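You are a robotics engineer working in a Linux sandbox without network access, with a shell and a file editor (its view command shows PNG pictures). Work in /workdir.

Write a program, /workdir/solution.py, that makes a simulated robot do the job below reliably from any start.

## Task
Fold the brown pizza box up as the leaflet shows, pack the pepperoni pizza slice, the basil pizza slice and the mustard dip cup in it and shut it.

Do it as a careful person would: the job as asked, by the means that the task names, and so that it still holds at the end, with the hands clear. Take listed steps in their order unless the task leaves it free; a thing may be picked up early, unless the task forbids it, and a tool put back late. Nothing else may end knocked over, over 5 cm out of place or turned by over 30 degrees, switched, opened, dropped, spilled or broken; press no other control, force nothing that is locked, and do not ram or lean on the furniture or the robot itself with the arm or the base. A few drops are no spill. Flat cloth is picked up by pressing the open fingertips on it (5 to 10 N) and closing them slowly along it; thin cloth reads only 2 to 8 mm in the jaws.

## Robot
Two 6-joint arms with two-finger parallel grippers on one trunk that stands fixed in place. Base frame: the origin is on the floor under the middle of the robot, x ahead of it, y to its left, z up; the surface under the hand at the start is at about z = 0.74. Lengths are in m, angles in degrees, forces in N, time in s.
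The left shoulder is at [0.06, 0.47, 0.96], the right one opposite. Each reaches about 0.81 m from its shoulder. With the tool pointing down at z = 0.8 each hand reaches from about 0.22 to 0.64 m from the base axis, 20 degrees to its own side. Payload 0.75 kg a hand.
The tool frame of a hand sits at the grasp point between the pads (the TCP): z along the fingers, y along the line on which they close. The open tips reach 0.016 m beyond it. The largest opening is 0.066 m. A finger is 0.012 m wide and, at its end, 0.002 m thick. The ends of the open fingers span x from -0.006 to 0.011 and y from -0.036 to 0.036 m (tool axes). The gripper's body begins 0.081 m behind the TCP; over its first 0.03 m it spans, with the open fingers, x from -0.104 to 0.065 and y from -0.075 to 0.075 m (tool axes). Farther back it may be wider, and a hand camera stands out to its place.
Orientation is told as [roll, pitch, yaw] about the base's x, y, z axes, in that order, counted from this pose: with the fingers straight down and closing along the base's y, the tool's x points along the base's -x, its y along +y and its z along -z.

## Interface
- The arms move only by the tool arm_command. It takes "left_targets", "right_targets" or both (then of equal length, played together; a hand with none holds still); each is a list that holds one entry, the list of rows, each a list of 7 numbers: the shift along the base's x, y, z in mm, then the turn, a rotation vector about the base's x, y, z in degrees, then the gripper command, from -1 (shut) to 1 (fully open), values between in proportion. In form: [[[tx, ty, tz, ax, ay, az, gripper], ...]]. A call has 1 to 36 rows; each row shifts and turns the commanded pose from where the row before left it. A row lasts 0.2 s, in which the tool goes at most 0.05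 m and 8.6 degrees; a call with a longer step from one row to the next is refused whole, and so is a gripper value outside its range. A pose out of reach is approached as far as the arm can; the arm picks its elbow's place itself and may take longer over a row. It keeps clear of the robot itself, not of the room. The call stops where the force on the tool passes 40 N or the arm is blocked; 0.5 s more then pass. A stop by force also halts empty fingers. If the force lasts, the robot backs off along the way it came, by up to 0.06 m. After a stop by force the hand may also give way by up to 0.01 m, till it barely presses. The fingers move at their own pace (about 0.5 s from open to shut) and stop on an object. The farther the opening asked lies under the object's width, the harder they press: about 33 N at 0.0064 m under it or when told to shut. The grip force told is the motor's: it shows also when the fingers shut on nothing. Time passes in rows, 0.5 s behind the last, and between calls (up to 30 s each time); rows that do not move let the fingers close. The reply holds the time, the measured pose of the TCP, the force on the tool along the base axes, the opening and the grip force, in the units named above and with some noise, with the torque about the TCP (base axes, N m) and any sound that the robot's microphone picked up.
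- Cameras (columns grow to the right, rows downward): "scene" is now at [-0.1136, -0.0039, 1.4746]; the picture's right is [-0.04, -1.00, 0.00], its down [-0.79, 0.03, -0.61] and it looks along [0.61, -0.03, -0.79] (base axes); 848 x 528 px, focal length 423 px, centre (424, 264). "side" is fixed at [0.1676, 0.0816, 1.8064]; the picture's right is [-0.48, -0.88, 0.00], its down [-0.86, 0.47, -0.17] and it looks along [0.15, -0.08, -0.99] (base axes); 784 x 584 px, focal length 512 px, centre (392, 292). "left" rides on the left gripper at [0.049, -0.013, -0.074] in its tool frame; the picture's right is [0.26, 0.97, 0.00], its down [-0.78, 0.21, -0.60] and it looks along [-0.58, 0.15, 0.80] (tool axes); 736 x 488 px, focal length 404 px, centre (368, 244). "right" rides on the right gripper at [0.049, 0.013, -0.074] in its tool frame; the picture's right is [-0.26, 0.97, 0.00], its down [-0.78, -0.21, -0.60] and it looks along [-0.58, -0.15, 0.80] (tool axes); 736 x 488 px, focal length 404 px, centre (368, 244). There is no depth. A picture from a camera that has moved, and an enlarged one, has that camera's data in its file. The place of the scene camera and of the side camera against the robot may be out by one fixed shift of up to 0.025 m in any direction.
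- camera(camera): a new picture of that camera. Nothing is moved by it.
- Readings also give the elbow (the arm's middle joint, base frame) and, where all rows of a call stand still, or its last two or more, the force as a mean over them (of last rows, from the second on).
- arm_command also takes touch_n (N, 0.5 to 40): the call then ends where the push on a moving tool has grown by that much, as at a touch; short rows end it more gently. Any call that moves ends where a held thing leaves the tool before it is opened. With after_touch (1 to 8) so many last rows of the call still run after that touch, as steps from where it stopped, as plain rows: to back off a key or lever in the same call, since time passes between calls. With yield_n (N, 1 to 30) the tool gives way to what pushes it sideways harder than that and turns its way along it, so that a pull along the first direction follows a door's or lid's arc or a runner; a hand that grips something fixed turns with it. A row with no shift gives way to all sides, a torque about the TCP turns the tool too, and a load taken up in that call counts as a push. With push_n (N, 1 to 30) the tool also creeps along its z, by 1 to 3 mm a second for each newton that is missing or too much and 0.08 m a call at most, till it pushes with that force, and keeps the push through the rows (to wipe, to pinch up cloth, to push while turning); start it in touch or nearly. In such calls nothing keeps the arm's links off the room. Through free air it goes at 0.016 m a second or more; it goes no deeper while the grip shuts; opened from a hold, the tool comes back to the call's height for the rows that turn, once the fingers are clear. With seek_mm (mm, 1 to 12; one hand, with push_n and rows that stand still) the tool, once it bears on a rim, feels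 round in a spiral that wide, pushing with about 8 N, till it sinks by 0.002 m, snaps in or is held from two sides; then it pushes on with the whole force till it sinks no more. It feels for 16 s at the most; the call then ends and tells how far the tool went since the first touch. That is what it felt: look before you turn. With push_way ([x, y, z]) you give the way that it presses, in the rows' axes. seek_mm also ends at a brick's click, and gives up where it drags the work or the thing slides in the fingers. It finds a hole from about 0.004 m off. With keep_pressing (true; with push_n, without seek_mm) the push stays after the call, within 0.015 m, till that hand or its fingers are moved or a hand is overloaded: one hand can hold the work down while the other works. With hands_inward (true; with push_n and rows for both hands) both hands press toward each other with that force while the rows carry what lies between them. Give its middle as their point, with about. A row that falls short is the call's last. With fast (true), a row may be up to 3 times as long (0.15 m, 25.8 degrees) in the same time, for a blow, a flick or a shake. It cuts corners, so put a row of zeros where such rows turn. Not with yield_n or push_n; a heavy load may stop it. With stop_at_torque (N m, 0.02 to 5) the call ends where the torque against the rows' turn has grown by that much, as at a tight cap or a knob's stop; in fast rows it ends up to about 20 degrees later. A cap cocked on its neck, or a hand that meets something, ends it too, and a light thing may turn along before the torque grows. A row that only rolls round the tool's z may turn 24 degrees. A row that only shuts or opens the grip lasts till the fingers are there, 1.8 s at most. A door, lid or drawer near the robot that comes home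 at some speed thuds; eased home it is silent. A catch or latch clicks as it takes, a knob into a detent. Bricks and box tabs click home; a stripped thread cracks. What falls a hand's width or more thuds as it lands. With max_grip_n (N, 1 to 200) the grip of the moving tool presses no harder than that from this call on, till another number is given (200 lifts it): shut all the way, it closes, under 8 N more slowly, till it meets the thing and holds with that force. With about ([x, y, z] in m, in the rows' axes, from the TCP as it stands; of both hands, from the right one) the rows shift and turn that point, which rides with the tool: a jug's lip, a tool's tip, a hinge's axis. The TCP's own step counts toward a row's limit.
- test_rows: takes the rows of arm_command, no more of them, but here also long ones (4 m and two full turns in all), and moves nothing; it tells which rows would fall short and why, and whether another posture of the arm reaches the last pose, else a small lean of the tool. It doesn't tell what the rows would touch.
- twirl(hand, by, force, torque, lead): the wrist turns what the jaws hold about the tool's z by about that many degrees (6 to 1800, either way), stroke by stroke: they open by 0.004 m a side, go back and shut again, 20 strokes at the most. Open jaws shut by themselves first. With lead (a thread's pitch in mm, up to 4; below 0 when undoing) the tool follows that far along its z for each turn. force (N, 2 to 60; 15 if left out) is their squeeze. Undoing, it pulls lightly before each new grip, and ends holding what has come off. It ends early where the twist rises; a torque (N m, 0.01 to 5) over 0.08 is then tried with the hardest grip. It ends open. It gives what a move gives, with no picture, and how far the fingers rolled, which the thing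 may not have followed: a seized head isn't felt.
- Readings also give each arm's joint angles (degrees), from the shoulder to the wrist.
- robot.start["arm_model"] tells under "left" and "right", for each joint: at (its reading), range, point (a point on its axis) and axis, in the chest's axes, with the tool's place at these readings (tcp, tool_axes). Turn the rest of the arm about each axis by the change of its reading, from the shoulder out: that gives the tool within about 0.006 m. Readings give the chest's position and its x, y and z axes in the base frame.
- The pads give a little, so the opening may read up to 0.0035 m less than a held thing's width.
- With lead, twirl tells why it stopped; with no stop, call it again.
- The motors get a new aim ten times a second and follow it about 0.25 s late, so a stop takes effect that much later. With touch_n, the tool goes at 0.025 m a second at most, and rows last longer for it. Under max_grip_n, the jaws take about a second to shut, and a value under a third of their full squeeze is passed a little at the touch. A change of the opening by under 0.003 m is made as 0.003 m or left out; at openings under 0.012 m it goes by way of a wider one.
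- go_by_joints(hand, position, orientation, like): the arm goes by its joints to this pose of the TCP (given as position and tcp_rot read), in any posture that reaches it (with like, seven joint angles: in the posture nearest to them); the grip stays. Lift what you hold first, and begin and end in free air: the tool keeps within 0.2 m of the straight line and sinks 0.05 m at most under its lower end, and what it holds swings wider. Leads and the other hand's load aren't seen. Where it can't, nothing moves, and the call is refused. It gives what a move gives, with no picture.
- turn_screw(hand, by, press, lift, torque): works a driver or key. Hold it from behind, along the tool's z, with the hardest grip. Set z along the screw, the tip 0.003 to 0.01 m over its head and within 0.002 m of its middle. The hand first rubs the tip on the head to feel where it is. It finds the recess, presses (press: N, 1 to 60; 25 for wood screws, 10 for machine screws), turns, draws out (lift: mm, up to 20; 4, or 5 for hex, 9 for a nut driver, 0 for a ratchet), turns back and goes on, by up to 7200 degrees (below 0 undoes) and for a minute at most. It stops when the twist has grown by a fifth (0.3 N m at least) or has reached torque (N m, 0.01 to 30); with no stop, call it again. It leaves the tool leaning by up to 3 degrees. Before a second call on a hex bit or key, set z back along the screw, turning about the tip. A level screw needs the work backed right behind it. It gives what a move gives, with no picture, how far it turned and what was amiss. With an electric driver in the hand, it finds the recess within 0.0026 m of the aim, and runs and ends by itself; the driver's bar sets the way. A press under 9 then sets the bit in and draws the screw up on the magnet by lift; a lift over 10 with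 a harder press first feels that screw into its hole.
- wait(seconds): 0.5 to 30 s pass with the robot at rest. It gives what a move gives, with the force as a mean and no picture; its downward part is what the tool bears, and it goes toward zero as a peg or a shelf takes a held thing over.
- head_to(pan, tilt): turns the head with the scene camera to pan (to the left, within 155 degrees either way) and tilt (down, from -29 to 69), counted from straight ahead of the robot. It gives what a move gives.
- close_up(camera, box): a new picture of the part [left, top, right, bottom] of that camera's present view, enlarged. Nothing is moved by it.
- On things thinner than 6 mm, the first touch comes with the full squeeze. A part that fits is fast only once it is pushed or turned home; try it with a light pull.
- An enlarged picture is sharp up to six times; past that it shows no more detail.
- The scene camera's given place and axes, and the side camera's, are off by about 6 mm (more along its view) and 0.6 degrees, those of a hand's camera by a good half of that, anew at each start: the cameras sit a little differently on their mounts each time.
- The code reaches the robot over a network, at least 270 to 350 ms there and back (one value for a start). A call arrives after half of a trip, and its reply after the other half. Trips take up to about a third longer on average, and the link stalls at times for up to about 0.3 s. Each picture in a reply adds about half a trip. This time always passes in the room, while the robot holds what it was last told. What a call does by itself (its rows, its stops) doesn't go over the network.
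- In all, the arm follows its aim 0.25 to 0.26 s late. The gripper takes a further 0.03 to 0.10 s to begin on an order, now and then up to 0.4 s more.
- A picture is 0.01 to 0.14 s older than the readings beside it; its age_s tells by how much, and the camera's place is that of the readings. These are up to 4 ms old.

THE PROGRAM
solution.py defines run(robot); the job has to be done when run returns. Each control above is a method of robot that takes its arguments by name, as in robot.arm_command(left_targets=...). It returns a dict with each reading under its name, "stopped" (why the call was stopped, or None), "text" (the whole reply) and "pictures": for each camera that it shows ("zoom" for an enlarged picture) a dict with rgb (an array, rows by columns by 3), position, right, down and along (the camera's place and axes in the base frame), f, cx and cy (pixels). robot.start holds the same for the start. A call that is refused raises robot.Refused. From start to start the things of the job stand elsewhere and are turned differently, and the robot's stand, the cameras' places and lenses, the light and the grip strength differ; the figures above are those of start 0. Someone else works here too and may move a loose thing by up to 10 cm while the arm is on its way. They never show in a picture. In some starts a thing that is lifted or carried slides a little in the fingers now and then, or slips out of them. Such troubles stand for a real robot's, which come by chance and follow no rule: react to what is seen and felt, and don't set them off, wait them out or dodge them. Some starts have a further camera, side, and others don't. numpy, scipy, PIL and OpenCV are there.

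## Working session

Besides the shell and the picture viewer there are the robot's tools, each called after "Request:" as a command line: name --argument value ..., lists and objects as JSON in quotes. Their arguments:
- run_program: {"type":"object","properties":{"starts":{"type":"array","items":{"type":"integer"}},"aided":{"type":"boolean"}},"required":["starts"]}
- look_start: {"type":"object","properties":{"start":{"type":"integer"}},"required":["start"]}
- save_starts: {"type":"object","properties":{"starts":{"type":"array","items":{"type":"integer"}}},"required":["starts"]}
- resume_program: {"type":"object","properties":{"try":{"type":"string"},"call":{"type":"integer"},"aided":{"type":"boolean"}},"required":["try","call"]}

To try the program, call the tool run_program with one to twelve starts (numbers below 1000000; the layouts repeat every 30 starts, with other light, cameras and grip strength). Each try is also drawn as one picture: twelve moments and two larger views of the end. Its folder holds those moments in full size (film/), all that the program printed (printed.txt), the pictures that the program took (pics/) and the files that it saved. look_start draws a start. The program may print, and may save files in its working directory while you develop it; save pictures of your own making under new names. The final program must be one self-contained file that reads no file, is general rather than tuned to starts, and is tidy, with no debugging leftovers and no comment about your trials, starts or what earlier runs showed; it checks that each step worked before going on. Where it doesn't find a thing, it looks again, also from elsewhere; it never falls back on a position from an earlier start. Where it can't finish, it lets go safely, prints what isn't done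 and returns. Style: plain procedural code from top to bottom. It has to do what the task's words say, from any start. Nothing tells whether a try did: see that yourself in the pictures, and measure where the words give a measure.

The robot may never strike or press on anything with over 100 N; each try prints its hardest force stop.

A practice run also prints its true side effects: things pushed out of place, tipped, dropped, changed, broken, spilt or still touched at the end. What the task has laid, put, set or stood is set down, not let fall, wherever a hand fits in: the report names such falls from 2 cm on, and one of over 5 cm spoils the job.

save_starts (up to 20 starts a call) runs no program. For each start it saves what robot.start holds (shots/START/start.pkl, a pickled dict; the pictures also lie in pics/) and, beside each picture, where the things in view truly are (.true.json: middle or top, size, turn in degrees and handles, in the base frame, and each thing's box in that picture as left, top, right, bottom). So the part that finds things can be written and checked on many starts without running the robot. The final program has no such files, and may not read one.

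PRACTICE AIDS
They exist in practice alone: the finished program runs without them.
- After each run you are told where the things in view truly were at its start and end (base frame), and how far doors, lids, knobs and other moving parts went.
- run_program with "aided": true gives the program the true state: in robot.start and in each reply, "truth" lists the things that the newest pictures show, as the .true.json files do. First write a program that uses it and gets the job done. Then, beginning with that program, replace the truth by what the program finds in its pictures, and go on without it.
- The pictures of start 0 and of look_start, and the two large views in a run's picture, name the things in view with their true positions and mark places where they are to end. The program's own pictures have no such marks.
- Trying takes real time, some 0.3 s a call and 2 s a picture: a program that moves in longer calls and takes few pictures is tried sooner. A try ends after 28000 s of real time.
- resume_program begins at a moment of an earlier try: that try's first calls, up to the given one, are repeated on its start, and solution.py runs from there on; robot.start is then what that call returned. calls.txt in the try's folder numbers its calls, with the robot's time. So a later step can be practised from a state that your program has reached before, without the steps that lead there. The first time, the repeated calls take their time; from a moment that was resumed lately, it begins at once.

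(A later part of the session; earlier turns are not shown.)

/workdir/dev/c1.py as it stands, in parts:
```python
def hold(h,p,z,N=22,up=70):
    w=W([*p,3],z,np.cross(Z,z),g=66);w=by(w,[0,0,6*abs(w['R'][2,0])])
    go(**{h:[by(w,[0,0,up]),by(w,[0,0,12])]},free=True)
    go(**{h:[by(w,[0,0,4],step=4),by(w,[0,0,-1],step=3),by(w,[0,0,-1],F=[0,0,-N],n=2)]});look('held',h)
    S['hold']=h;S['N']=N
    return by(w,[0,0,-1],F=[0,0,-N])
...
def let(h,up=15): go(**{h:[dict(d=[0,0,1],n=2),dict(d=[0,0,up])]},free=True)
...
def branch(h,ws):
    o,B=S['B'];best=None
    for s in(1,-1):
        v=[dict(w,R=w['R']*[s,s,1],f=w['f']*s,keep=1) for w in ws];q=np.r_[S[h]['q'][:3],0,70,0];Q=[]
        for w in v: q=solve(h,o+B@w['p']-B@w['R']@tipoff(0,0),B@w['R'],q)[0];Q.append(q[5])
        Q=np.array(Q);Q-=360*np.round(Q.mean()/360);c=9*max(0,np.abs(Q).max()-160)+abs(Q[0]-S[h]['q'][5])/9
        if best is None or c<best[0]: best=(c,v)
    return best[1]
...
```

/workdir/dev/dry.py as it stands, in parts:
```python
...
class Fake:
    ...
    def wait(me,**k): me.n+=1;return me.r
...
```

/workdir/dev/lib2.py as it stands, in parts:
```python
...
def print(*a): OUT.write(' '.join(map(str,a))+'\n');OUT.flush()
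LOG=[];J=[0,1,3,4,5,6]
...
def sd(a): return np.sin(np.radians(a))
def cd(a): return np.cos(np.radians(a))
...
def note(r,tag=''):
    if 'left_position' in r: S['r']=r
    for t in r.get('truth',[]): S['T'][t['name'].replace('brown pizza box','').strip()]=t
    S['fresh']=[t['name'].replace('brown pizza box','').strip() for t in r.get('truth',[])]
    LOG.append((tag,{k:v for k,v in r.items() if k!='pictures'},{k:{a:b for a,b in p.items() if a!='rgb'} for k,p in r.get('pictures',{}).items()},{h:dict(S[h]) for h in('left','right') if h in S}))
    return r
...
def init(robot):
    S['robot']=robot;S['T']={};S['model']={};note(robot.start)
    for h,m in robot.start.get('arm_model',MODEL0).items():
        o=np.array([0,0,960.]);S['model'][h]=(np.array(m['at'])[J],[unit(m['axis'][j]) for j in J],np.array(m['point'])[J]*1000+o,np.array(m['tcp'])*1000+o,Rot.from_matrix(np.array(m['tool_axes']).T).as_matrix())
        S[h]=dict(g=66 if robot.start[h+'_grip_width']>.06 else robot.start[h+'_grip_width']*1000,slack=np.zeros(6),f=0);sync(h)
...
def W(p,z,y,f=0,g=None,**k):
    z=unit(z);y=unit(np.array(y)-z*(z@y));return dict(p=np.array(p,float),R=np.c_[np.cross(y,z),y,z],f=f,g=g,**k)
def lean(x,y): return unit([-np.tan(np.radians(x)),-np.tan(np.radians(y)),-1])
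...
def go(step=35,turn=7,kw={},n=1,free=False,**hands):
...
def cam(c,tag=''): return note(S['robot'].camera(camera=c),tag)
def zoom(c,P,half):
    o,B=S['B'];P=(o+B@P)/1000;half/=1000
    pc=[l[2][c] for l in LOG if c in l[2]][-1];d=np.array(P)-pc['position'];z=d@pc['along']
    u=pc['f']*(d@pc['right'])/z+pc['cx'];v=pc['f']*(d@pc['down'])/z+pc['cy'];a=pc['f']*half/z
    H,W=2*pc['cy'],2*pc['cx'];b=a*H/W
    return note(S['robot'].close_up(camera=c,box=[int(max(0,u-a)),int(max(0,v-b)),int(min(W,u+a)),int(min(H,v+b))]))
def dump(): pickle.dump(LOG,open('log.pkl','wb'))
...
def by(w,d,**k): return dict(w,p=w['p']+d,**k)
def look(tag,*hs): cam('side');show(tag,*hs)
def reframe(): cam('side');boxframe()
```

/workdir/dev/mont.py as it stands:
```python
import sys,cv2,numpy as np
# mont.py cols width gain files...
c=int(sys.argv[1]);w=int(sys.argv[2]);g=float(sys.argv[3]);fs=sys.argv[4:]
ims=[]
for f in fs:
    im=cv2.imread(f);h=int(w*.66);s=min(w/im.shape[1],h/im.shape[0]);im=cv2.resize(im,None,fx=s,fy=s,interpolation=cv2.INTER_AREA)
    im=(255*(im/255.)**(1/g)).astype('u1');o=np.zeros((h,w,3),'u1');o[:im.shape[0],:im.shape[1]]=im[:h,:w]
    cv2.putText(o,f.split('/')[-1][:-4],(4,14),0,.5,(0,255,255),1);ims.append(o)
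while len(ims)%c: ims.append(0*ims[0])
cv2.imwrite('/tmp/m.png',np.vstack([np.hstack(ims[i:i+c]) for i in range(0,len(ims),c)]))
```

View /tmp/m.png

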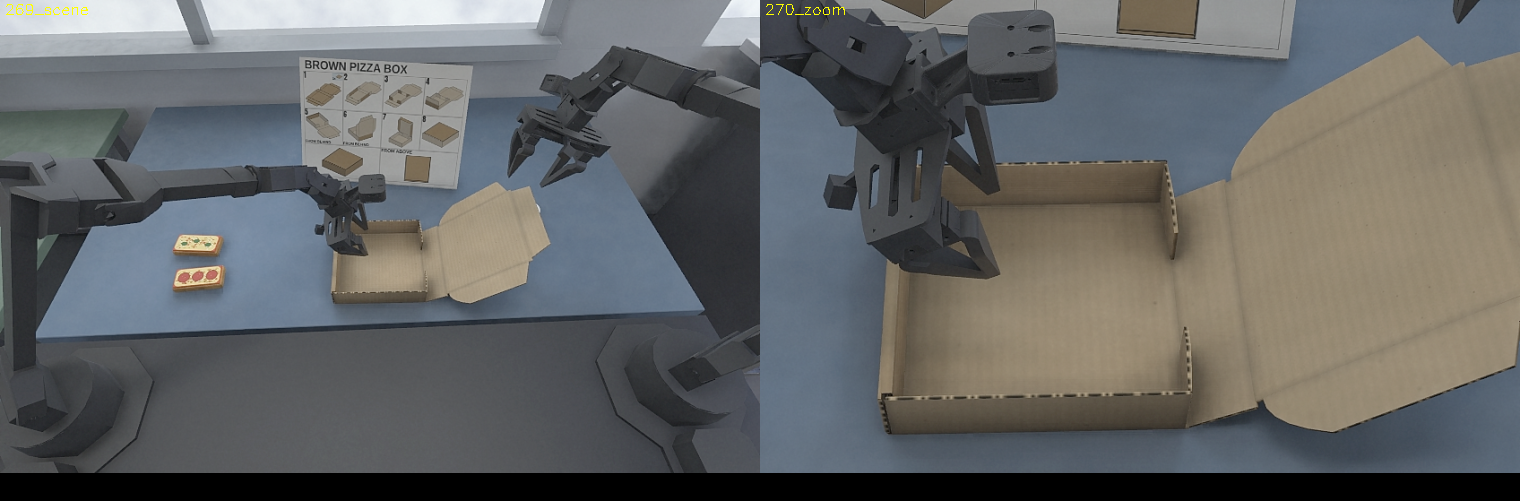

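```bash
cd /workdir; cat > dev/e13.py <<'E'
def lidframe(da=0):
    b,l=[S['T'][n]['now'] for n in('back wall','lid')]
    if 'dry' in S: b,l=31,12
    b+=da;e=-Y*cd(b+l)+Z*sd(b+l);return np.array([0,-99-48*cd(b),1.5+48*sd(b)]),e,Y*sd(b+l)+Z*cd(b+l)
def wing(h,sx):
    cam('scene');reframe();o,e,n=lidframe();u=sx*X;H=o+89.5*u
    def rad(a): return u*cd(a)+n*sd(a)
    ws=branch(h,[W(H+158*e+28*rad(a),-e,rad(a+90),g=0) for a in np.linspace(0,115,15)])
    go(**{h:[by(ws[0],60*e,g=46),dict(ws[0],g=46,step=15)]},free=True)
    go(**{h:dict(ws[0],n=3)},kw=dict(max_grip_n=200));look('pinched',h)
    go(**{h:ws[1:]},turn=8.4);look('top',h);zoom('scene',H+140*e,120);note(S['robot'].wait(seconds=5))
    go(**{h:ws[:8:-1]+[dict(ws[8],g=30,n=2)]},turn=8.4);go(**{h:dict(d=45*e)},free=True);look('rest',h)
    cam('scene');reframe();o,e,n=lidframe(3);H=o+89.5*u
    def P(a,b,F=0):
        a,b=[H+152*e+p[0]*u+p[1]*n for p in(a,b)];return W((a+b)/2,-e,a-b,g=np.linalg.norm(a-b)-2,F=F*u)
    ws=branch(h,[P((38,36),(2,-18)),P((26,26),(-4,-6),-1),P((8,25),(-8,-4),-4),P((-12,24),(-18,-3),-4),P((-26,14),(-26,-3),-2),P((-30,7),(-30,-3),0)])
    go(**{h:[by(ws[0],45*e),dict(ws[0],step=15)]},free=True);look('in',h)
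    for i,w in enumerate(ws[1:]):
        go(**{h:w},n=3);look('B%d'%i,h)
        if i in(1,4): zoom('scene',H+140*e,120)
    go(**{h:[ws[4],ws[3],dict(ws[2],F=0*u),dict(ws[1],F=0*u),ws[0]]},n=2);go(**{h:dict(d=45*e)},free=True);look('rest',h);zoom('scene',H+140*e,120)
def run(robot):
    S['n0']=231
    init(robot);cam('scene');reframe()
    hold('left',[0,25],lean(0,29),12,90);reframe()
    wing('right',1)
    wing('right',-1)
    let('left',90);look('end');cam('scene');zoom('scene',[0,-80,80],250);print('=== wings',len(LOG)-1+S['n0'])
    dump()
E
cat dev/lib2.py dev/c1.py dev/e13.py > solution.py; python3 dev/dry.py 0 370 -14
```

```text
left [34.   6.2 85.8  0.1 33.6 33.8] [ 48.7  44.8  91.4  36.2  88.7 112. ]
right [  -1.3  -23.8   77.5   -0.    40.9 -138.6] [ 61.8  24.6 155.7  75.6  78.9 152.5]
74 calls 208 rows
```

Request:
resume_program --try "044_start0" --call 231 --aided true

```text
start 0: the program crashed; ended at 455 s after 45 calls; force stops 0; side effects: pizza box is still touched; pizza box lid is still touched; pizza box flap is still touched; pizza box right side is still touched; picture: runs/045_start0/film.png
truly, at the start (base frame, m): brown pizza box middle [0.387, 0.065, 0.741], turned 176.0 degrees; pepperoni pizza slice middle [0.351, 0.388, 0.75], turned -86.0 degrees; brown pizza box inside top [0.386, 0.063, 0.743], turned 176.0 degrees; basil pizza slice middle [0.444, 0.413, 0.75], turned 85.0 degrees; mustard dip cup middle [0.506, -0.392, 0.754], turned 157.0 degrees; brown pizza box right back ear middle [0.259, -0.049, 0.741], turned to 0.0 degrees (shut 90.0, open 0.0); brown pizza box back wall middle [0.377, -0.058, 0.741], turned to -0.0 degrees (shut 90.0, open 0.0); brown pizza box right lid wing middle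 [0.26, -0.171, 0.741], turned to 0.0 degrees (shut 90.0, open 0.0); brown pizza box right side middle [0.269, 0.074, 0.741], turned to 0.0 degrees (shut 90.0, open 0.0); brown pizza box lid middle [0.368, -0.176, 0.741], turned to 0.0 degrees (shut 90.0, open 0.0); brown pizza box left back ear middle [0.495, -0.067, 0.741], turned to 0.0 degrees (shut 90.0, open 0.0); brown pizza box inner wall middle [0.4, 0.242, 0.741], turned to 0.0 degrees (shut 90.0, open 0.0); brown pizza box wall top middle [0.398, 0.215, 0.741], turned to -0.0 degrees (shut 90.0, open 0.0); brown pizza box front wall middle [0.396, 0.188, 0.741], turned to -0.0 degrees (shut 90.0, open 0.0); brown pizza box left lid wing middle [0.476, -0.188, 0.741], turned to 0.0 degrees (shut 90.0, open 0.0); brown pizza box lid flap middle [0.359, -0.289, 0.741], turned to 0.0 degrees (shut 90.0, open 0.0)
truly, at the end (base frame, m): brown pizza box middle [0.39, -0.009, 0.746], turned 154.0 degrees; pepperoni pizza slice middle [0.351, 0.388, 0.75], turned -86.0 degrees; brown pizza box inside top [0.39, -0.01, 0.747], turned 154.0 degrees; basil pizza slice middle [0.444, 0.413, 0.75], turned 85.0 degrees; mustard dip cup middle [0.506, -0.392, 0.754], turned 157.0 degrees; brown pizza box lid flap middle [0.266, -0.284, 0.9], turned to 1.8 degrees (shut 90.0, open 0.0); brown pizza box inner wall middle [0.431, 0.074, 0.77], turned to 90.2 degrees (shut 90.0, open 0.0); brown pizza box right side middle [0.306, 0.032, 0.774], turned to 89.0 degrees (shut 90.0, open 0.0); brown pizza box front wall middle [0.434, 0.08, 0.77], turned to 89.4 degrees (shut 90.0, open 0.0); brown pizza box wall top middle [0.434, 0.077, 0.794], turned to 89.0 degrees (shut 90.0, open 0.0); brown pizza box left front ear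 middle [0.491, 0.049, 0.767], turned to 89.6 degrees (shut 90.0, open 0.0); brown pizza box left side middle [0.476, -0.05, 0.766], turned to 89.8 degrees (shut 90.0, open 0.0); brown pizza box right lid wing middle [0.202, -0.159, 0.834], turned to 1.4 degrees (shut 90.0, open 0.0); brown pizza box lid middle [0.301, -0.204, 0.827], turned to 12.7 degrees (shut 90.0, open 0.0); brown pizza box right back ear middle [0.288, -0.068, 0.773], turned to 86.2 degrees (shut 90.0, open 0.0); brown pizza box back wall middle [0.339, -0.118, 0.757], turned to 26.8 degrees (shut 90.0, open 0.0)
truly, parts that move: brown pizza box right back ear turns from 90 (shut) to 0 (open) degrees: 0 at the start, 0 to 88.5 on the way, 86.2 at the end; brown pizza box back wall turns from 90 (shut) to 0 (open) degrees: -0 at the start, -0 to 75.9 on the way, 26.8 at the end; brown pizza box right lid wing turns from 90 (shut) to 0 (open) degrees: 0 at the start, 0 to 1.5 on the way, 1.4 at the end; brown pizza box right side turns from 90 (shut) to 0 (open) degrees: 0 at the start, 0 to 89.2 on the way, 89 at the end; brown pizza box lid turns from 90 (shut) to 0 (open) degrees: 0 at the start, 0 to 28.2 on the way, 12.7 at the end; brown pizza box left back ear turns from 90 (shut) to 0 (open) degrees: 0 at the start, 0 to 88.7 on the way, 85.9 at the end; brown pizza box inner wall turns from 90 (shut) to 0 (open) degrees: 0 at the start, 0 to 99.1 on the way, 90.2 at the end; brown pizza box wall top turns from 90 (shut) to 0 (open) degrees: -0 at the start, -0 to 89 on the way, 89 at the end
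Traceback (most recent call last):
  File "solution.py", line 251, in run
    wing('right',-1)
    ~~~~^^^^^^^^^^^^
  File "solution.py", line 235, in wing
    go(**{h:ws[1:]},turn=8.4);look('top',h);zoom('scene',H+140*e,120);note(S['robot'].wait(seconds=5))
    ~~^^^^^^^^^^^^^^^^^^^^^^^
  File "solution.py", line 104, in go
    print('STOP',r['stopped']);print(r['text'][-200:]);show('stop',*hands);dump();raise SystemError
                                                                                  ^^^^^^^^^^^^^^^^^
SystemError
```

```bash
cd /workdir; ./o; d=$(ls -d runs/*/ | tail -1); python3 dev/mont.py 3 520 1.4 $(ls $d/pics/*zoom.png | tail -9)
```

```text
held #236 l [ 2.3 22.4  6. ] lag(2 -3 1) F(-3 6 19) w66 bw=31 fw=89 iw=90 lbe=86 ls=90 l=10 lf=1 rbe=87 rs=89 wt=89 box(0 0 1) 0 t0
pinched #242 r [ 119.1 -261.3  131.5] lag(2 -2 1) F(-4 -1 1) w2  box(0 0 1) 0 t0
top #244 r [  80.5 -243.8  151.1] lag(3 -2 2) F(2 -1 -1) w2 bw=30 llw=111 l=12 lf=-14 box(0 -1 1) 0 t0
rest #249 r [ 102.1 -275.2  178.8] lag(0 0 0) F(-0 -0 -2) w30 llw=65 l=10 lf=-1 box(0 -1 1) 0 t0
in #253 r [ 117.2 -260.5  139.7] lag(0 0 0) F(3 -4 5) w63 l=12 box(0 0 1) 0 t0
B0 #255 r [  93.7 -231.1  137.1] lag(-7 13 -1) F(4 -0 -0) w42 bw=35 llw=70 lf=0 box(0 0 1) 0 t0
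B1 #257 r [  81.1 -231.4  137.5] lag(-8 12 -1) F(8 -1 -1) w32 llw=98 l=13 lf=1 box(-2 -1 1) -1 t0
B2 #260 r [  69.2 -233.4  138.7] lag(-5 10 0) F(8 -2 2) w25 llw=116 box(-5 -3 1) -4 t0
  ( stopped in row 3 (right hand): the held thing left the tool;
B3 #263 r [  61.3 -240.8  137.5] lag(-2 6 3) F(3 2 0) w15 bw=40 llw=139 l=5 box(-6 -4 3) -4 t1
B4 #265 r [  59.7 -245.3  135.8] lag(0 4 3) F(3 2 -0) w9 bw=39 llw=153 box(-6 -5 3) -5 t1
rest #269 r [ 113.6 -276.5  174.1] lag(0 0 0) F(0 1 -2) w63 bw=32 llw=85 l=8 rbe=86 box(-11 -1 1) -7 t0
pinched #275 r [-115.2 -257.7  133.4] lag(2 3 5) F(1 2 -2) w3 bw=29 l=7 lf=4 rlw=2 box(24 7 4) -14 t1
STOP stopped in row 9 (right hand): the arm was blocked; the commanded pose is now the measured one
st axes: [[1.0, 0.0, 0.0], [0.0, 1.0, 0.0], [0.0, 0.0, 1.0]]
head pan, tilt: [-2.4, 52.4]
stops so far: 1
stopped in row 9 (right hand): the arm was blocked; the commanded pose is now the measured one
stop #276 r [-112.5 -243.6  145.8] lag(-35 1 -2) F(2 2 -1) w8 bw=27 l=13 lf=2 rlw=1 box(28 11 6) -18 t3
    ~~^^^^^^^^^^^^^^^^^^^^^^^
  File "solution.py", line 104, in go
    print('STOP',r['stopped']);print(r['text'][-200:]);show('stop',*hands);dump();raise SystemError
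                                                                                  ^^^^^^^^^^^^^^^^^
SystemError
```

View /tmp/m.png

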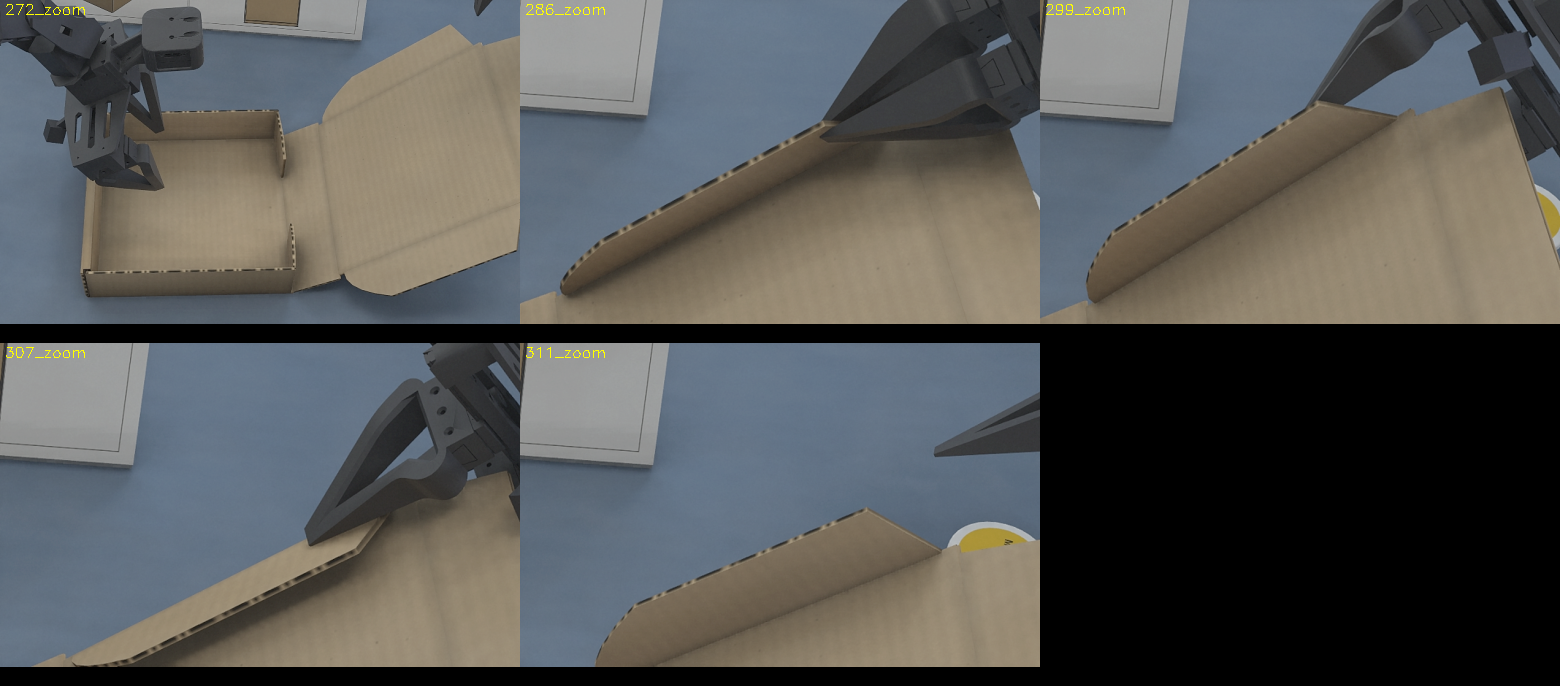

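```bash
cd /workdir && ls && ls dev && wc -l dev/*.py && cat dev/lib2.py
```

```text
dev
o
pics
runs
shots
solution.py
start0
c1.py
cal0.py
dry.py
e1.py
e10.py
e11.py
e12.py
e13.py
e2.py
e3.py
e4.py
e5.py
e6.py
e7.py
e8.py
e9.py
kfit.py
kin.py
lay.py
lib0.py
lib1.py
lib2.py
mont.py
rd.py
   90 dev/c1.py
   64 dev/cal0.py
   45 dev/dry.py
   18 dev/e1.py
   33 dev/e10.py
   25 dev/e11.py
   31 dev/e12.py
   29 dev/e13.py
   15 dev/e2.py
   20 dev/e3.py
   12 dev/e4.py
   33 dev/e5.py
   30 dev/e6.py
   19 dev/e7.py
   23 dev/e8.py
   22 dev/e9.py
   23 dev/kfit.py
   12 dev/kin.py
   22 dev/lay.py
   47 dev/lib0.py
  102 dev/lib1.py
  134 dev/lib2.py
   10 dev/mont.py
   15 dev/rd.py
  874 total
import numpy as np, pickle, time
from scipy.spatial.transform import Rotation as Rot
np.set_printoptions(suppress=True,precision=1,linewidth=200)
R0=np.diag([-1.,1,-1]);S={};OUT=open('out.txt','w')
def print(*a): OUT.write(' '.join(map(str,a))+'\n');OUT.flush()
LOG=[];J=[0,1,3,4,5,6]
CAL={'right':(np.array([.11,-.38,.21,-.05,-.83,-1.28]),np.array([-1.4,-1.2,-2.5])),'left':(np.array([-.66,-.39,-.04,2.76,.4,1.97]),np.array([1.5,2.9,-2.2]))}
FRIC=np.array([.09,.83,.53,.2,.3,.21])*.9;STIFF=np.array([1.1,4.2,3.8,1.,1.4,.2])*1000
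X,Y,Z=np.eye(3)
def unit(v): v=np.array(v,float);return v/np.linalg.norm(v)
def rot(a,t):
    t=np.radians(t);K=np.array([[0,-a[2],a[1]],[a[2],0,-a[0]],[-a[1],a[0],0]]);return np.eye(3)+np.sin(t)*K+(1-np.cos(t))*K@K
def rvec(R): return Rot.from_matrix(R).as_rotvec(degrees=True)
def rmat(v): return Rot.from_rotvec(v,degrees=True).as_matrix()
def sd(a): return np.sin(np.radians(a))
def cd(a): return np.cos(np.radians(a))
def fk(h,q):
    at,axes,pts,tcp,T=S['model'][h];R=np.eye(3);t=np.zeros(3);P=[];A=[]
    for a,p,d in zip(axes,pts,q-at):
        P.append(R@p+t);A.append(R@a);r=rot(a,d);t=t+R@(p-r@p);R=R@r
    return R@tcp+t,R@T,np.array(P),np.array(A)
def ik(h,p,R,q):
    q=np.array(q,float)
    for i in range(30):
        a,B,P,A=fk(h,q);e=np.r_[p-a,rvec(R@B.T)*3]
        if np.abs(e).max()<.02: break
        M=np.r_[np.cross(A,a-P).T*np.pi/180,A.T*3];d=np.linalg.solve(M.T@M+.02*np.eye(6),M.T@e);q+=d/max(1,np.abs(d).max()/15)
    return q,np.abs(e).max()
def sag(h,q):
    p,R,P,A=fk(h,q);t=lambda k,v:np.cross(v/1000,-Z)@A[k];up,fo,ha=P[2]-P[1],P[4]-P[2],p-P[4]
    return np.array([0,4.12*t(1,up)+.39*t(1,fo)+1.31*t(1,ha),1.54*t(1,fo)+.51*t(1,ha),4.3*t(3,ha),.86*t(4,ha),0])
def reading(h):
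    r=S['r'];return np.array(r[h+'_position'])*1000,Rot.from_euler('xyz',r[h+'_tcp_rot'],degrees=True).as_matrix()@R0
def joints(h): return ik(h,*reading(h),np.array(S['r'][h+'_joint angles'])[J])[0]
def true_pose(h,q=None):
    p,R=fk(h,(joints(h) if q is None else q)+CAL[h][0])[:2];return p+CAL[h][1],R
def note(r,tag=''):
    if 'left_position' in r: S['r']=r
    for t in r.get('truth',[]): S['T'][t['name'].replace('brown pizza box','').strip()]=t
    S['fresh']=[t['name'].replace('brown pizza box','').strip() for t in r.get('truth',[])]
    LOG.append((tag,{k:v for k,v in r.items() if k!='pictures'},{k:{a:b for a,b in p.items() if a!='rgb'} for k,p in r.get('pictures',{}).items()},{h:dict(S[h]) for h in('left','right') if h in S}))
    return r
MODEL0={'left': {'at': [34.02, 6.17, 0.0, 86.05, 0.12, 88.7, 33.8], 'point': [[0.06, 0.47, -0.0481], [0.06, 0.47, 0.0], [0.06, 0.47, 0.0], [0.1358, 0.4188, 0.2919], [0.3014, 0.307, 0.2841], [0.3842, 0.2511, 0.2803], [0.3827, 0.2518, 0.1756]], 'axis': [[0.0, 0.0, -1.0], [0.5596, 0.8288, 0.0], [0.0, 0.0, 0.0], [0.5596, 0.8288, 0.0], [-0.8282, 0.5591, 0.0386], [0.5595, 0.8288, -0.0021], [0.0144, -0.0072, 0.9999]], 'tcp': [0.3814, 0.2525, 0.0806], 'tool_axes': [[-0.9999, 0.0031, 0.0136], [0.0032, 1.0, 0.0071], [-0.0136, 0.0072, -0.9999]]}, 'right': {'at': [61.77, 24.67, 0.0, 77.47, 0.0, 78.86, 61.45], 'point': [[0.06, -0.47, -0.048], [0.06, -0.47, 0.0], [0.06, -0.47, 0.0], [0.1448, -0.312, 0.2478], [0.2373, -0.1397, 0.2057], [0.2836, -0.0536, 0.1847], [0.2827, -0.0552, 0.0799]], 'axis': [[0.0, 0.0, 1.0], [-0.8811, 0.473, 0.0], [0.0, 0.0, 0.0], [-0.8811, 0.473, 0.0], [0.4624, 0.8614, -0.2103], [-0.8811, 0.473, 0.0001], [-0.0083, -0.0153, -0.9998]], 'tcp': [0.282, -0.0566, -0.0151], 'tool_axes': [[-1.0, -0.0047, 0.0076], [-0.0049, 0.9999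, -0.0153], [-0.0075, -0.0153, -0.9999]]}}
def init(robot):
    S['robot']=robot;S['T']={};S['model']={};note(robot.start)
    for h,m in robot.start.get('arm_model',MODEL0).items():
        o=np.array([0,0,960.]);S['model'][h]=(np.array(m['at'])[J],[unit(m['axis'][j]) for j in J],np.array(m['point'])[J]*1000+o,np.array(m['tcp'])*1000+o,Rot.from_matrix(np.array(m['tool_axes']).T).as_matrix())
        S[h]=dict(g=66 if robot.start[h+'_grip_width']>.06 else robot.start[h+'_grip_width']*1000,slack=np.zeros(6),f=0);sync(h)
def command(h):
    s=S[h];p,R,P,A=fk(h,s['q']);load=np.cross(A,p+R@s['off']-P)@s['F']
    return fk(h,s['q']-sag(h,s['q'])+s['slack']+load/STIFF)[:2]
def sync(h):
    s=S[h];s.update(q=joints(h),F=np.zeros(3),off=np.zeros(3));s['cmd']=command(h)
def boxframe():
    b=S['T'][''];v=unit(np.r_[S['T']['back wall']['axis'][:2],0]) if 'back wall' in S['fresh'] else None
    R=rot(Z,b['yaw']+180)
    if v is not None: v=v*np.sign(v@R[:,0]);R=np.c_[v,np.cross(Z,v),Z]
    S['B']=(np.r_[np.array(b['centre'][:2])*1000,740],R)
def W(p,z,y,f=0,g=None,**k):
    z=unit(z);y=unit(np.array(y)-z*(z@y));return dict(p=np.array(p,float),R=np.c_[np.cross(y,z),y,z],f=f,g=g,**k)
def lean(x,y): return unit([-np.tan(np.radians(x)),-np.tan(np.radians(y)),-1])
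def tipoff(f,g): return np.array([2.5,f*(g/2+1),16])
def solve(h,p,R,q):
    q,e=ik(h,p-CAL[h][1],R,q+CAL[h][0]);return q-CAL[h][0],e
def plan(h,ws,step,turn,n):
    s=S[h];o,B=S['B'];rows=[];bad=None
    for w in ws:
        g=s['g'] if w.get('g') is None else w['g'];p0,A=true_pose(h,s['q']);q0=s['q'];F0=s['F'];F=B@np.array(w.get('F',[0,0,0]));g0=s['g']
        if 'p' in w:
            R=B@w['R'];f=w['f'];p=o+B@w['p']
            q1=solve(h,p-R@tipoff(f,g),R,np.r_[q0[:3],0,70,0])[0];a=(q1[5]+180)%360-180;b=a-180*np.sign(a)
            if not w.get('keep') and abs(b-q0[5])+9*max(0,abs(b)-150)<abs(a-q0[5])+9*max(0,abs(a)-150): R=R*[-1,-1,1];f=-f;a=b
            q1[5]=a;s['f']=f
        else: R=A;f=s['f'];p=p0+A@tipoff(f,g0 if w.get('pin') else g)+B@w.get('d',np.zeros(3));q1=q0
        p0=p0+A@tipoff(f,g0 if 'p' in w or w.get('pin') else g);v=rvec(R@A.T);far=np.abs(q1-q0)[3:].max()>40
        k=max(w.get('n',n),int(np.ceil(max(np.linalg.norm(p-p0)/w.get('step',step),max(np.linalg.norm(v),far*np.abs(q1-q0)[3:].max())/turn))))
        for i in range(1,k+1):
            t=i/k;gi=g0+(g-g0)*t;off=tipoff(f,gi if 'p' in w or w.get('pin') else g)
            Ri=true_pose(h,q0+(q1-q0)*t)[1] if far and i<k else rmat(v*t)@A
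            q,e=solve(h,p0+(p-p0)*t-Ri@off,Ri,s['q'])
            if e>1 or q[1]>68 or abs(q[5])>172 or abs(q[3])>170 or abs(q[4])<12 or q[4]>124 or q[2]<6: bad=(h,round(e),q,w.get('p'))
            s['slack']=np.clip(s['slack']+20*(q-s['q']),-FRIC,FRIC);s.update(q=q,g=gi,off=off,F=F0+(F-F0)*t);rows.append((*command(h),gi))
            if 'trace' in S: S['trace'][h]+=[(q,gi)]
    if bad: print('REACH',*bad)
    return rows
def steps(a,b): return np.r_[b[0]-a[0],rvec(b[1]@a[1].T)]
def go(step=35,turn=7,kw={},n=1,free=False,**hands):
    if 'trace' in S: S['trace']={h:[(S[h]['q'],S[h]['g'])] for h in('left','right')}
    aims={h:plan(h,[ws] if isinstance(ws,dict) else ws,step,turn,n) for h,ws in hands.items()}
    N=max(map(len,aims.values()));i=0
    for h in aims: aims[h]+=[aims[h][-1]]*(N-len(aims[h]))
    while i<N:
        rows={h:[] for h in aims};idx=[]
        while i<N:
            d={h:steps(S[h]['cmd'],aims[h][i]) for h in aims};m=int(max(max(np.linalg.norm(v[:3])/49,np.linalg.norm(v[3:])/8.5) for v in d.values()))+1
            if len(idx)+m>36: break
            for h in aims: rows[h]+=[[*map(float,d[h]/m),float(np.clip(aims[h][i][2]/33-1,-1,1))]]*m;S[h]['cmd']=aims[h][i][:2]
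            idx+=[i]*m;i+=1
        r=note(S['robot'].arm_command(**{h+'_targets':[rows[h]] for h in rows},**kw))
        if r['stopped'] and 'left the tool' in r['stopped']:
            print('  (',r['stopped'][:60]);i=idx[int(r['stopped'].split('row ')[1].split()[0].strip(':'))-1]
            for h in aims: S[h]['cmd']=reading(h)
        elif r['stopped'] or 'out of reach' in r['text']:
            print('STOP',r['stopped']);print(r['text'][-200:]);show('stop',*hands);dump();raise SystemError
    for l in r['text'].split('\n'):
        if l and not l.startswith(('clock','left_','right_','left joints','right joints','chest','head pan')): print('   TXT',l[:200])
    if free:
        for h in hands:
            if not S[h]['F'].any(): sync(h)
    return r
def tip(h,q=None):
    p,R=true_pose(h,q);o,B=S['B'];return B.T@(p+R@tipoff(S[h]['f'],S['r'][h+'_grip_width']*1000)-o)
def I(v): return '('+' '.join('%.0f'%x for x in v)+')'
def show(tag,*hs):
    r=S['r'];o,B=S['B']
    print(tag,'#%d'%(len(LOG)-1+S.get('n0',0)),*[f"{h[0]} {np.round(tip(h),1)} lag{I(tip(h)-tip(h,S[h]['q']))} F{I(B.T@r[h+'_ft_force'])} w{r[h+'_grip_width']*1000:.0f}" for h in hs],ang())
def ang():
    b=S['T'][''];o,B=S['B'];A={''.join(w[0] for w in n.split())+('' if n in S['fresh'] else '?'):round(t['now']) for n,t in sorted(S['T'].items()) if 'now' in t}
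    old=S.get('A',{});S['A']={k.strip('?'):a for k,a in A.items()}
    return ' '.join(f'{k}={a}' for k,a in A.items() if a!=old.get(k.strip('?'),0))+f" box{I(B.T@(np.array(b['centre'])*1000-o))} {(b['yaw']-np.degrees(np.arctan2(B[1,0],B[0,0])))%360-180:.0f} t{b['tilt']}"
def cam(c,tag=''): return note(S['robot'].camera(camera=c),tag)
def zoom(c,P,half):
    o,B=S['B'];P=(o+B@P)/1000;half/=1000
    pc=[l[2][c] for l in LOG if c in l[2]][-1];d=np.array(P)-pc['position'];z=d@pc['along']
    u=pc['f']*(d@pc['right'])/z+pc['cx'];v=pc['f']*(d@pc['down'])/z+pc['cy'];a=pc['f']*half/z
    H,W=2*pc['cy'],2*pc['cx'];b=a*H/W
    return note(S['robot'].close_up(camera=c,box=[int(max(0,u-a)),int(max(0,v-b)),int(min(W,u+a)),int(min(H,v+b))]))
def dump(): pickle.dump(LOG,open('log.pkl','wb'))
def turned(w,c,axis,a,d=(0,0,0),**k):
    r=rot(unit(axis),a);return dict(w,p=c+r@(w['p']-np.array(c))+d,R=r@w['R'],**k)
def at(w,p,**k): return dict(w,p=np.array(p,float),**k)
def by(w,d,**k): return dict(w,p=w['p']+d,**k)
def look(tag,*hs): cam('side');show(tag,*hs)
def reframe(): cam('side');boxframe()
```

```bash
cd /workdir && cat dev/c1.py && cat dev/e7.py
```

```text
def hold(h,p,z,N=22,up=70):
    w=W([*p,3],z,np.cross(Z,z),g=66);w=by(w,[0,0,6*abs(w['R'][2,0])])
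    go(**{h:[by(w,[0,0,up]),by(w,[0,0,12])]},free=True)
    go(**{h:[by(w,[0,0,4],step=4),by(w,[0,0,-1],step=3),by(w,[0,0,-1],F=[0,0,-N],n=2)]});look('held',h)
    S['hold']=h;S['N']=N
    return by(w,[0,0,-1],F=[0,0,-N])
def brace(F,n): return dict(F=[-.5*F[0],-.5*F[1],-S['N']],n=n)
def work(h,ws,n=2,**k):
    ws=[ws] if isinstance(ws,dict) else ws;ws=[dict(w,n=w.get('n',n),step=99) for w in ws]
    return go(**{h:ws,S['hold']:[brace(w.get('F',[0,0,0]),w['n']) for w in ws]},**k)
def reach(h,w,tol=1.,tag=''):
    e=np.zeros(3)
    for i in range(4):
        work(h,by(w,e));d=w['p']-tip(h);look(f'{tag} reach',h)
        if np.linalg.norm(d[:2]@unit(w['F'][:2]))<tol: break
        e+=.8*d
def let(h,up=15): go(**{h:[dict(d=[0,0,1],n=2),dict(d=[0,0,up])]},free=True)
def tool(u,lam,sl,yaw=10):
    "sl: vector along the edge, the way and angle by which the body leans"
    a=np.linalg.norm(sl);e=unit(sl);v=u*cd(yaw)+e*sd(yaw);y=v*cd(lam)-Z*sd(lam);z=-Z*cd(lam)-v*sd(lam);x=np.cross(y,z);x*=np.sign(x@e)
    return z*cd(a)-x*sd(a),y
def engage(h,c,u,L,zy,N,up=25):
    w=W(c+u*(L+6),*zy,f=1,g=66);w=by(w,[0,0,6*abs(w['R'][2,0])])
    go(**{h:[by(w,[0,0,up]),by(w,[0,0,8])]},free=True)
    work(h,[by(w,[0,0,4],n=1),by(w,[0,0,-1]),by(w,[0,0,-1],F=[0,0,-5],n=1)])
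    w=at(w,c+u*(L+1)+Z*min(w['p'][2],tip(h)[2]));work(h,[dict(w,F=-6*u-3*Z),dict(w,F=-N*u-(3+3*(u[0]>0))*Z)]);show('in',h)
    return at(w,tip(h))
def prise(h,c,u,L,zy,N=11,top=27,up=70,T=4.5):
    c0=c
    for k in range(7):
        w=engage(h,c0,u,L,zy,N,up if k==0 else 25);c=w['p']-u*L
        def arc(a,N): r=u*cd(a)+Z*sd(a);t=Z*cd(a)-u*sd(a);return at(w,c+L*r,F=-N*r+min(a/13,1)*T*t)
        work(h,[arc(a,N) for a in [0,1]+list(range(3,top+1,3))],1);ok=(tip(h)-arc(top,N)['p'])@u>-8 or 'dry' in S
        look('prised' if ok else 'SLIP',h)
        if ok: break
        work(h,[by(arc(top,0),Z*10,F=[0,0,0])],4);reframe()
    work(h,[dict(arc(top,0),F=[0,0,0]),by(arc(top,0),u*14,F=[0,0,0])],3);reframe();show('free',h)
def side(h,sx,y,lam,sl,tops,N):
    u=sx*X;prise(h,np.array([sx*94,y-55,0.]),u,48,tool(u,lam,sl),N);c=np.array([sx*94,y,0.])
    w=engage(h,c,u,48,tool(u,lam+3,sl,0),6);c=c+Z*1.5;zz=w['R'][:,2]
    def arc(a,k=1):
        r=u*cd(a)+Z*sd(a);t=Z*cd(a)-u*sd(a);m=np.interp(a,[70,85],[0,1]);o=np.interp(a,[15,50,80,130],[8,8,10,12]);f=min(15,90-a)
        return at(w,c+(48-o*m)*r-1.5*t+o*(1-m)*zz,F=k*np.interp(a,[12,25,60,130],[7,8,5.5,5.5])*(Z*sd(f)-u*cd(f)))
    work(h,[arc(a) for a in range(14,47,4)],1);show('45',h)
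    work(h,[arc(a) for a in range(50,76,5)],1);show('75',h)
    work(h,[arc(b) for b in np.linspace(80,135,8)],1)
    for k in np.arange(1,4.1,.3):
        d=tip(h)-c;a=np.degrees(np.arctan2(d[2],d@u))+2.7;print('   ',round(k,1),round(a))
        if a>tops-1.5 or 'dry' in S: break
        work(h,arc(tops+2,k),1)
    work(h,arc(tops,k-1),1);note(S['robot'].wait(seconds=12));look(tops,h)
    work(h,[arc(135)]+[arc(b,k) for b,k in zip(np.linspace(130,65,6),np.linspace(1,0,6))],1);look('rest',h)
    go(**{h:dict(d=[0,0,60])})
def fake(x,y,yaw):
    if 'dry' in S: S['T'][''].update(centre=[x/1000,y/1000,.741],yaw=yaw+180);S['T']['back wall']['axis']=rot(Z,yaw)[:,0]
def slide(x,y):
    h=S['hold'];o,B=S['B'];d=B.T@([x,y,740]-o)
    go(**{h:[dict(F=[0,0,-7],n=2),dict(d=d,F=3.5*unit(d)-7*Z,step=10),dict(F=[0,0,-7],n=2),dict(F=[0,0,-S['N']],n=2)]})
    fake(x,y,np.degrees(np.arctan2(B[1,0],B[0,0])));reframe();print('at',S['B'][0]);show('slid',h)
def branch(h,ws):
    o,B=S['B'];best=None
    for s in(1,-1):
        v=[dict(w,R=w['R']*[s,s,1],f=w['f']*s,keep=1) for w in ws];q=np.r_[S[h]['q'][:3],0,70,0];Q=[]
        for w in v: q=solve(h,o+B@w['p']-B@w['R']@tipoff(0,0),B@w['R'],q)[0];Q.append(q[5])
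        Q=np.array(Q);Q-=360*np.round(Q.mean()/360);c=9*max(0,np.abs(Q).max()-160)+abs(Q[0]-S[h]['q'][5])/9
        if best is None or c<best[0]: best=(c,v)
    return best[1]
def ear(h,sx,sy,ts=89,top=163):
    H=np.array([sx*94,sy*95.5,1.5]);up=sx*X*cd(ts)+Z*sd(ts);n=Z*cd(ts)-sx*X*sd(ts)
    A=list(np.linspace(-4,top,22));ws=branch(h,[W(H+32*up+44*(sy*Y*cd(a)+n*sd(a)),-up,n*cd(a)-sy*Y*sd(a),g=0) for a in A])
    go(**{h:[by(ws[0],45*Z-12*n,g=50),by(ws[0],-12*n,g=50,step=15)]},free=True)
    go(**{h:dict(ws[0],n=3)},kw=dict(max_grip_n=15));show('pinched',h)
    go(**{h:ws[1:13]},turn=8.4);look('mid',h)
    go(**{h:ws[13:]},turn=8.4);look('top',h)
    go(**{h:ws[:11:-1]+[dict(ws[12],g=30,n=2)]},turn=8.4);go(**{h:dict(d=[0,0,50])},free=True);look('rest',h)
def drag(x,y,yaw,N=9):
    P={'left':(np.array([0,40.]),lean(0,12)),'right':(np.array([0,-220.]),lean(0,-12))};w={}
    for h,(p,z) in P.items(): w[h]=W([*p,4.2],z,X,g=66)
    go(**{h:[by(w[h],[0,0,70]),by(w[h],[0,0,12])] for h in w},free=True)
    go(**{h:[by(w[h],[0,0,4],step=4),by(w[h],[0,0,-1],step=3),by(w[h],[0,0,-1],F=[0,0,-N],n=2)] for h in w});look('held',*w)
    o,B=S['B'];R=B.T@rot(Z,yaw);t={h:dict(w[h],p=B.T@([x,y,740]-o)+R@tip(h)-Z,R=R@w[h]['R']) for h in w};e={h:np.zeros(3) for h in w}
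    for i in range(1):
        d={h:(t[h]['p']-tip(h))*[1,1,0] for h in w};m=max(np.linalg.norm(v) for v in d.values())
        if m<3: break
        for h in w: e[h]+=d[h]*(i>0)
        go(**{h:by(t[h],e[h],F=-N*Z+.5*N*d[h]/max(5,np.linalg.norm(d[h])),n=int(m/8)+2) for h in w});look('dragged',*w)
    for h in w: t[h]=at(t[h],tip(h))
    go(**{h:[dict(t[h],F=-N*Z,n=2),dict(t[h],n=2),by(t[h],[0,0,80])] for h in w},free=True)
    if 'dry' in S: S['T'][''].update(centre=[x/1000,y/1000,.741],yaw=yaw+180);S['T']['back wall']['axis']=rot(Z,yaw)[:,0]
    reframe();print('at',S['B'][0],S['T']['']['yaw'])
def run(robot):
    init(robot);reframe()
    go(right=W([-40,-150,150],lean(0,-20),X),left=W([0,200,150],lean(0,20),X),free=True)
    w=hold('right',[22,-15],lean(0,-29),18);reframe()
    side('left',-1,60,8,8*Y,152,11)
    go(left=dict(d=[60,70,20]));slide(345,85);let('right',20);reframe();print('=== near',len(LOG)-1)
    hold('right',[-22,-15],lean(0,-29),17,20);reframe()
    side('left',1,60,7,10*Y,152,10)
    let('right',20);reframe();print('=== sides',len(LOG)-1)
    hold('right',[0,-25],lean(0,-29),12,20);reframe()
    ear('left',1,1);slide(372,70)
    ear('left',-1,1)
    slide(366,-20)
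    let('right',90);go(right=dict(d=[0,-130,20]));reframe();print('=== front ears',len(LOG)-1)
    hold('left',[0,25],lean(0,29),12,90);reframe()
    ear('right',1,-1)
    ear('right',-1,-1)
    let('left',90);go(left=dict(d=[0,130,40]),right=dict(d=[0,-130,40]));look('end');zoom('scene',[0,0,0],200);print('=== ears',len(LOG)-1)
    dump()
```

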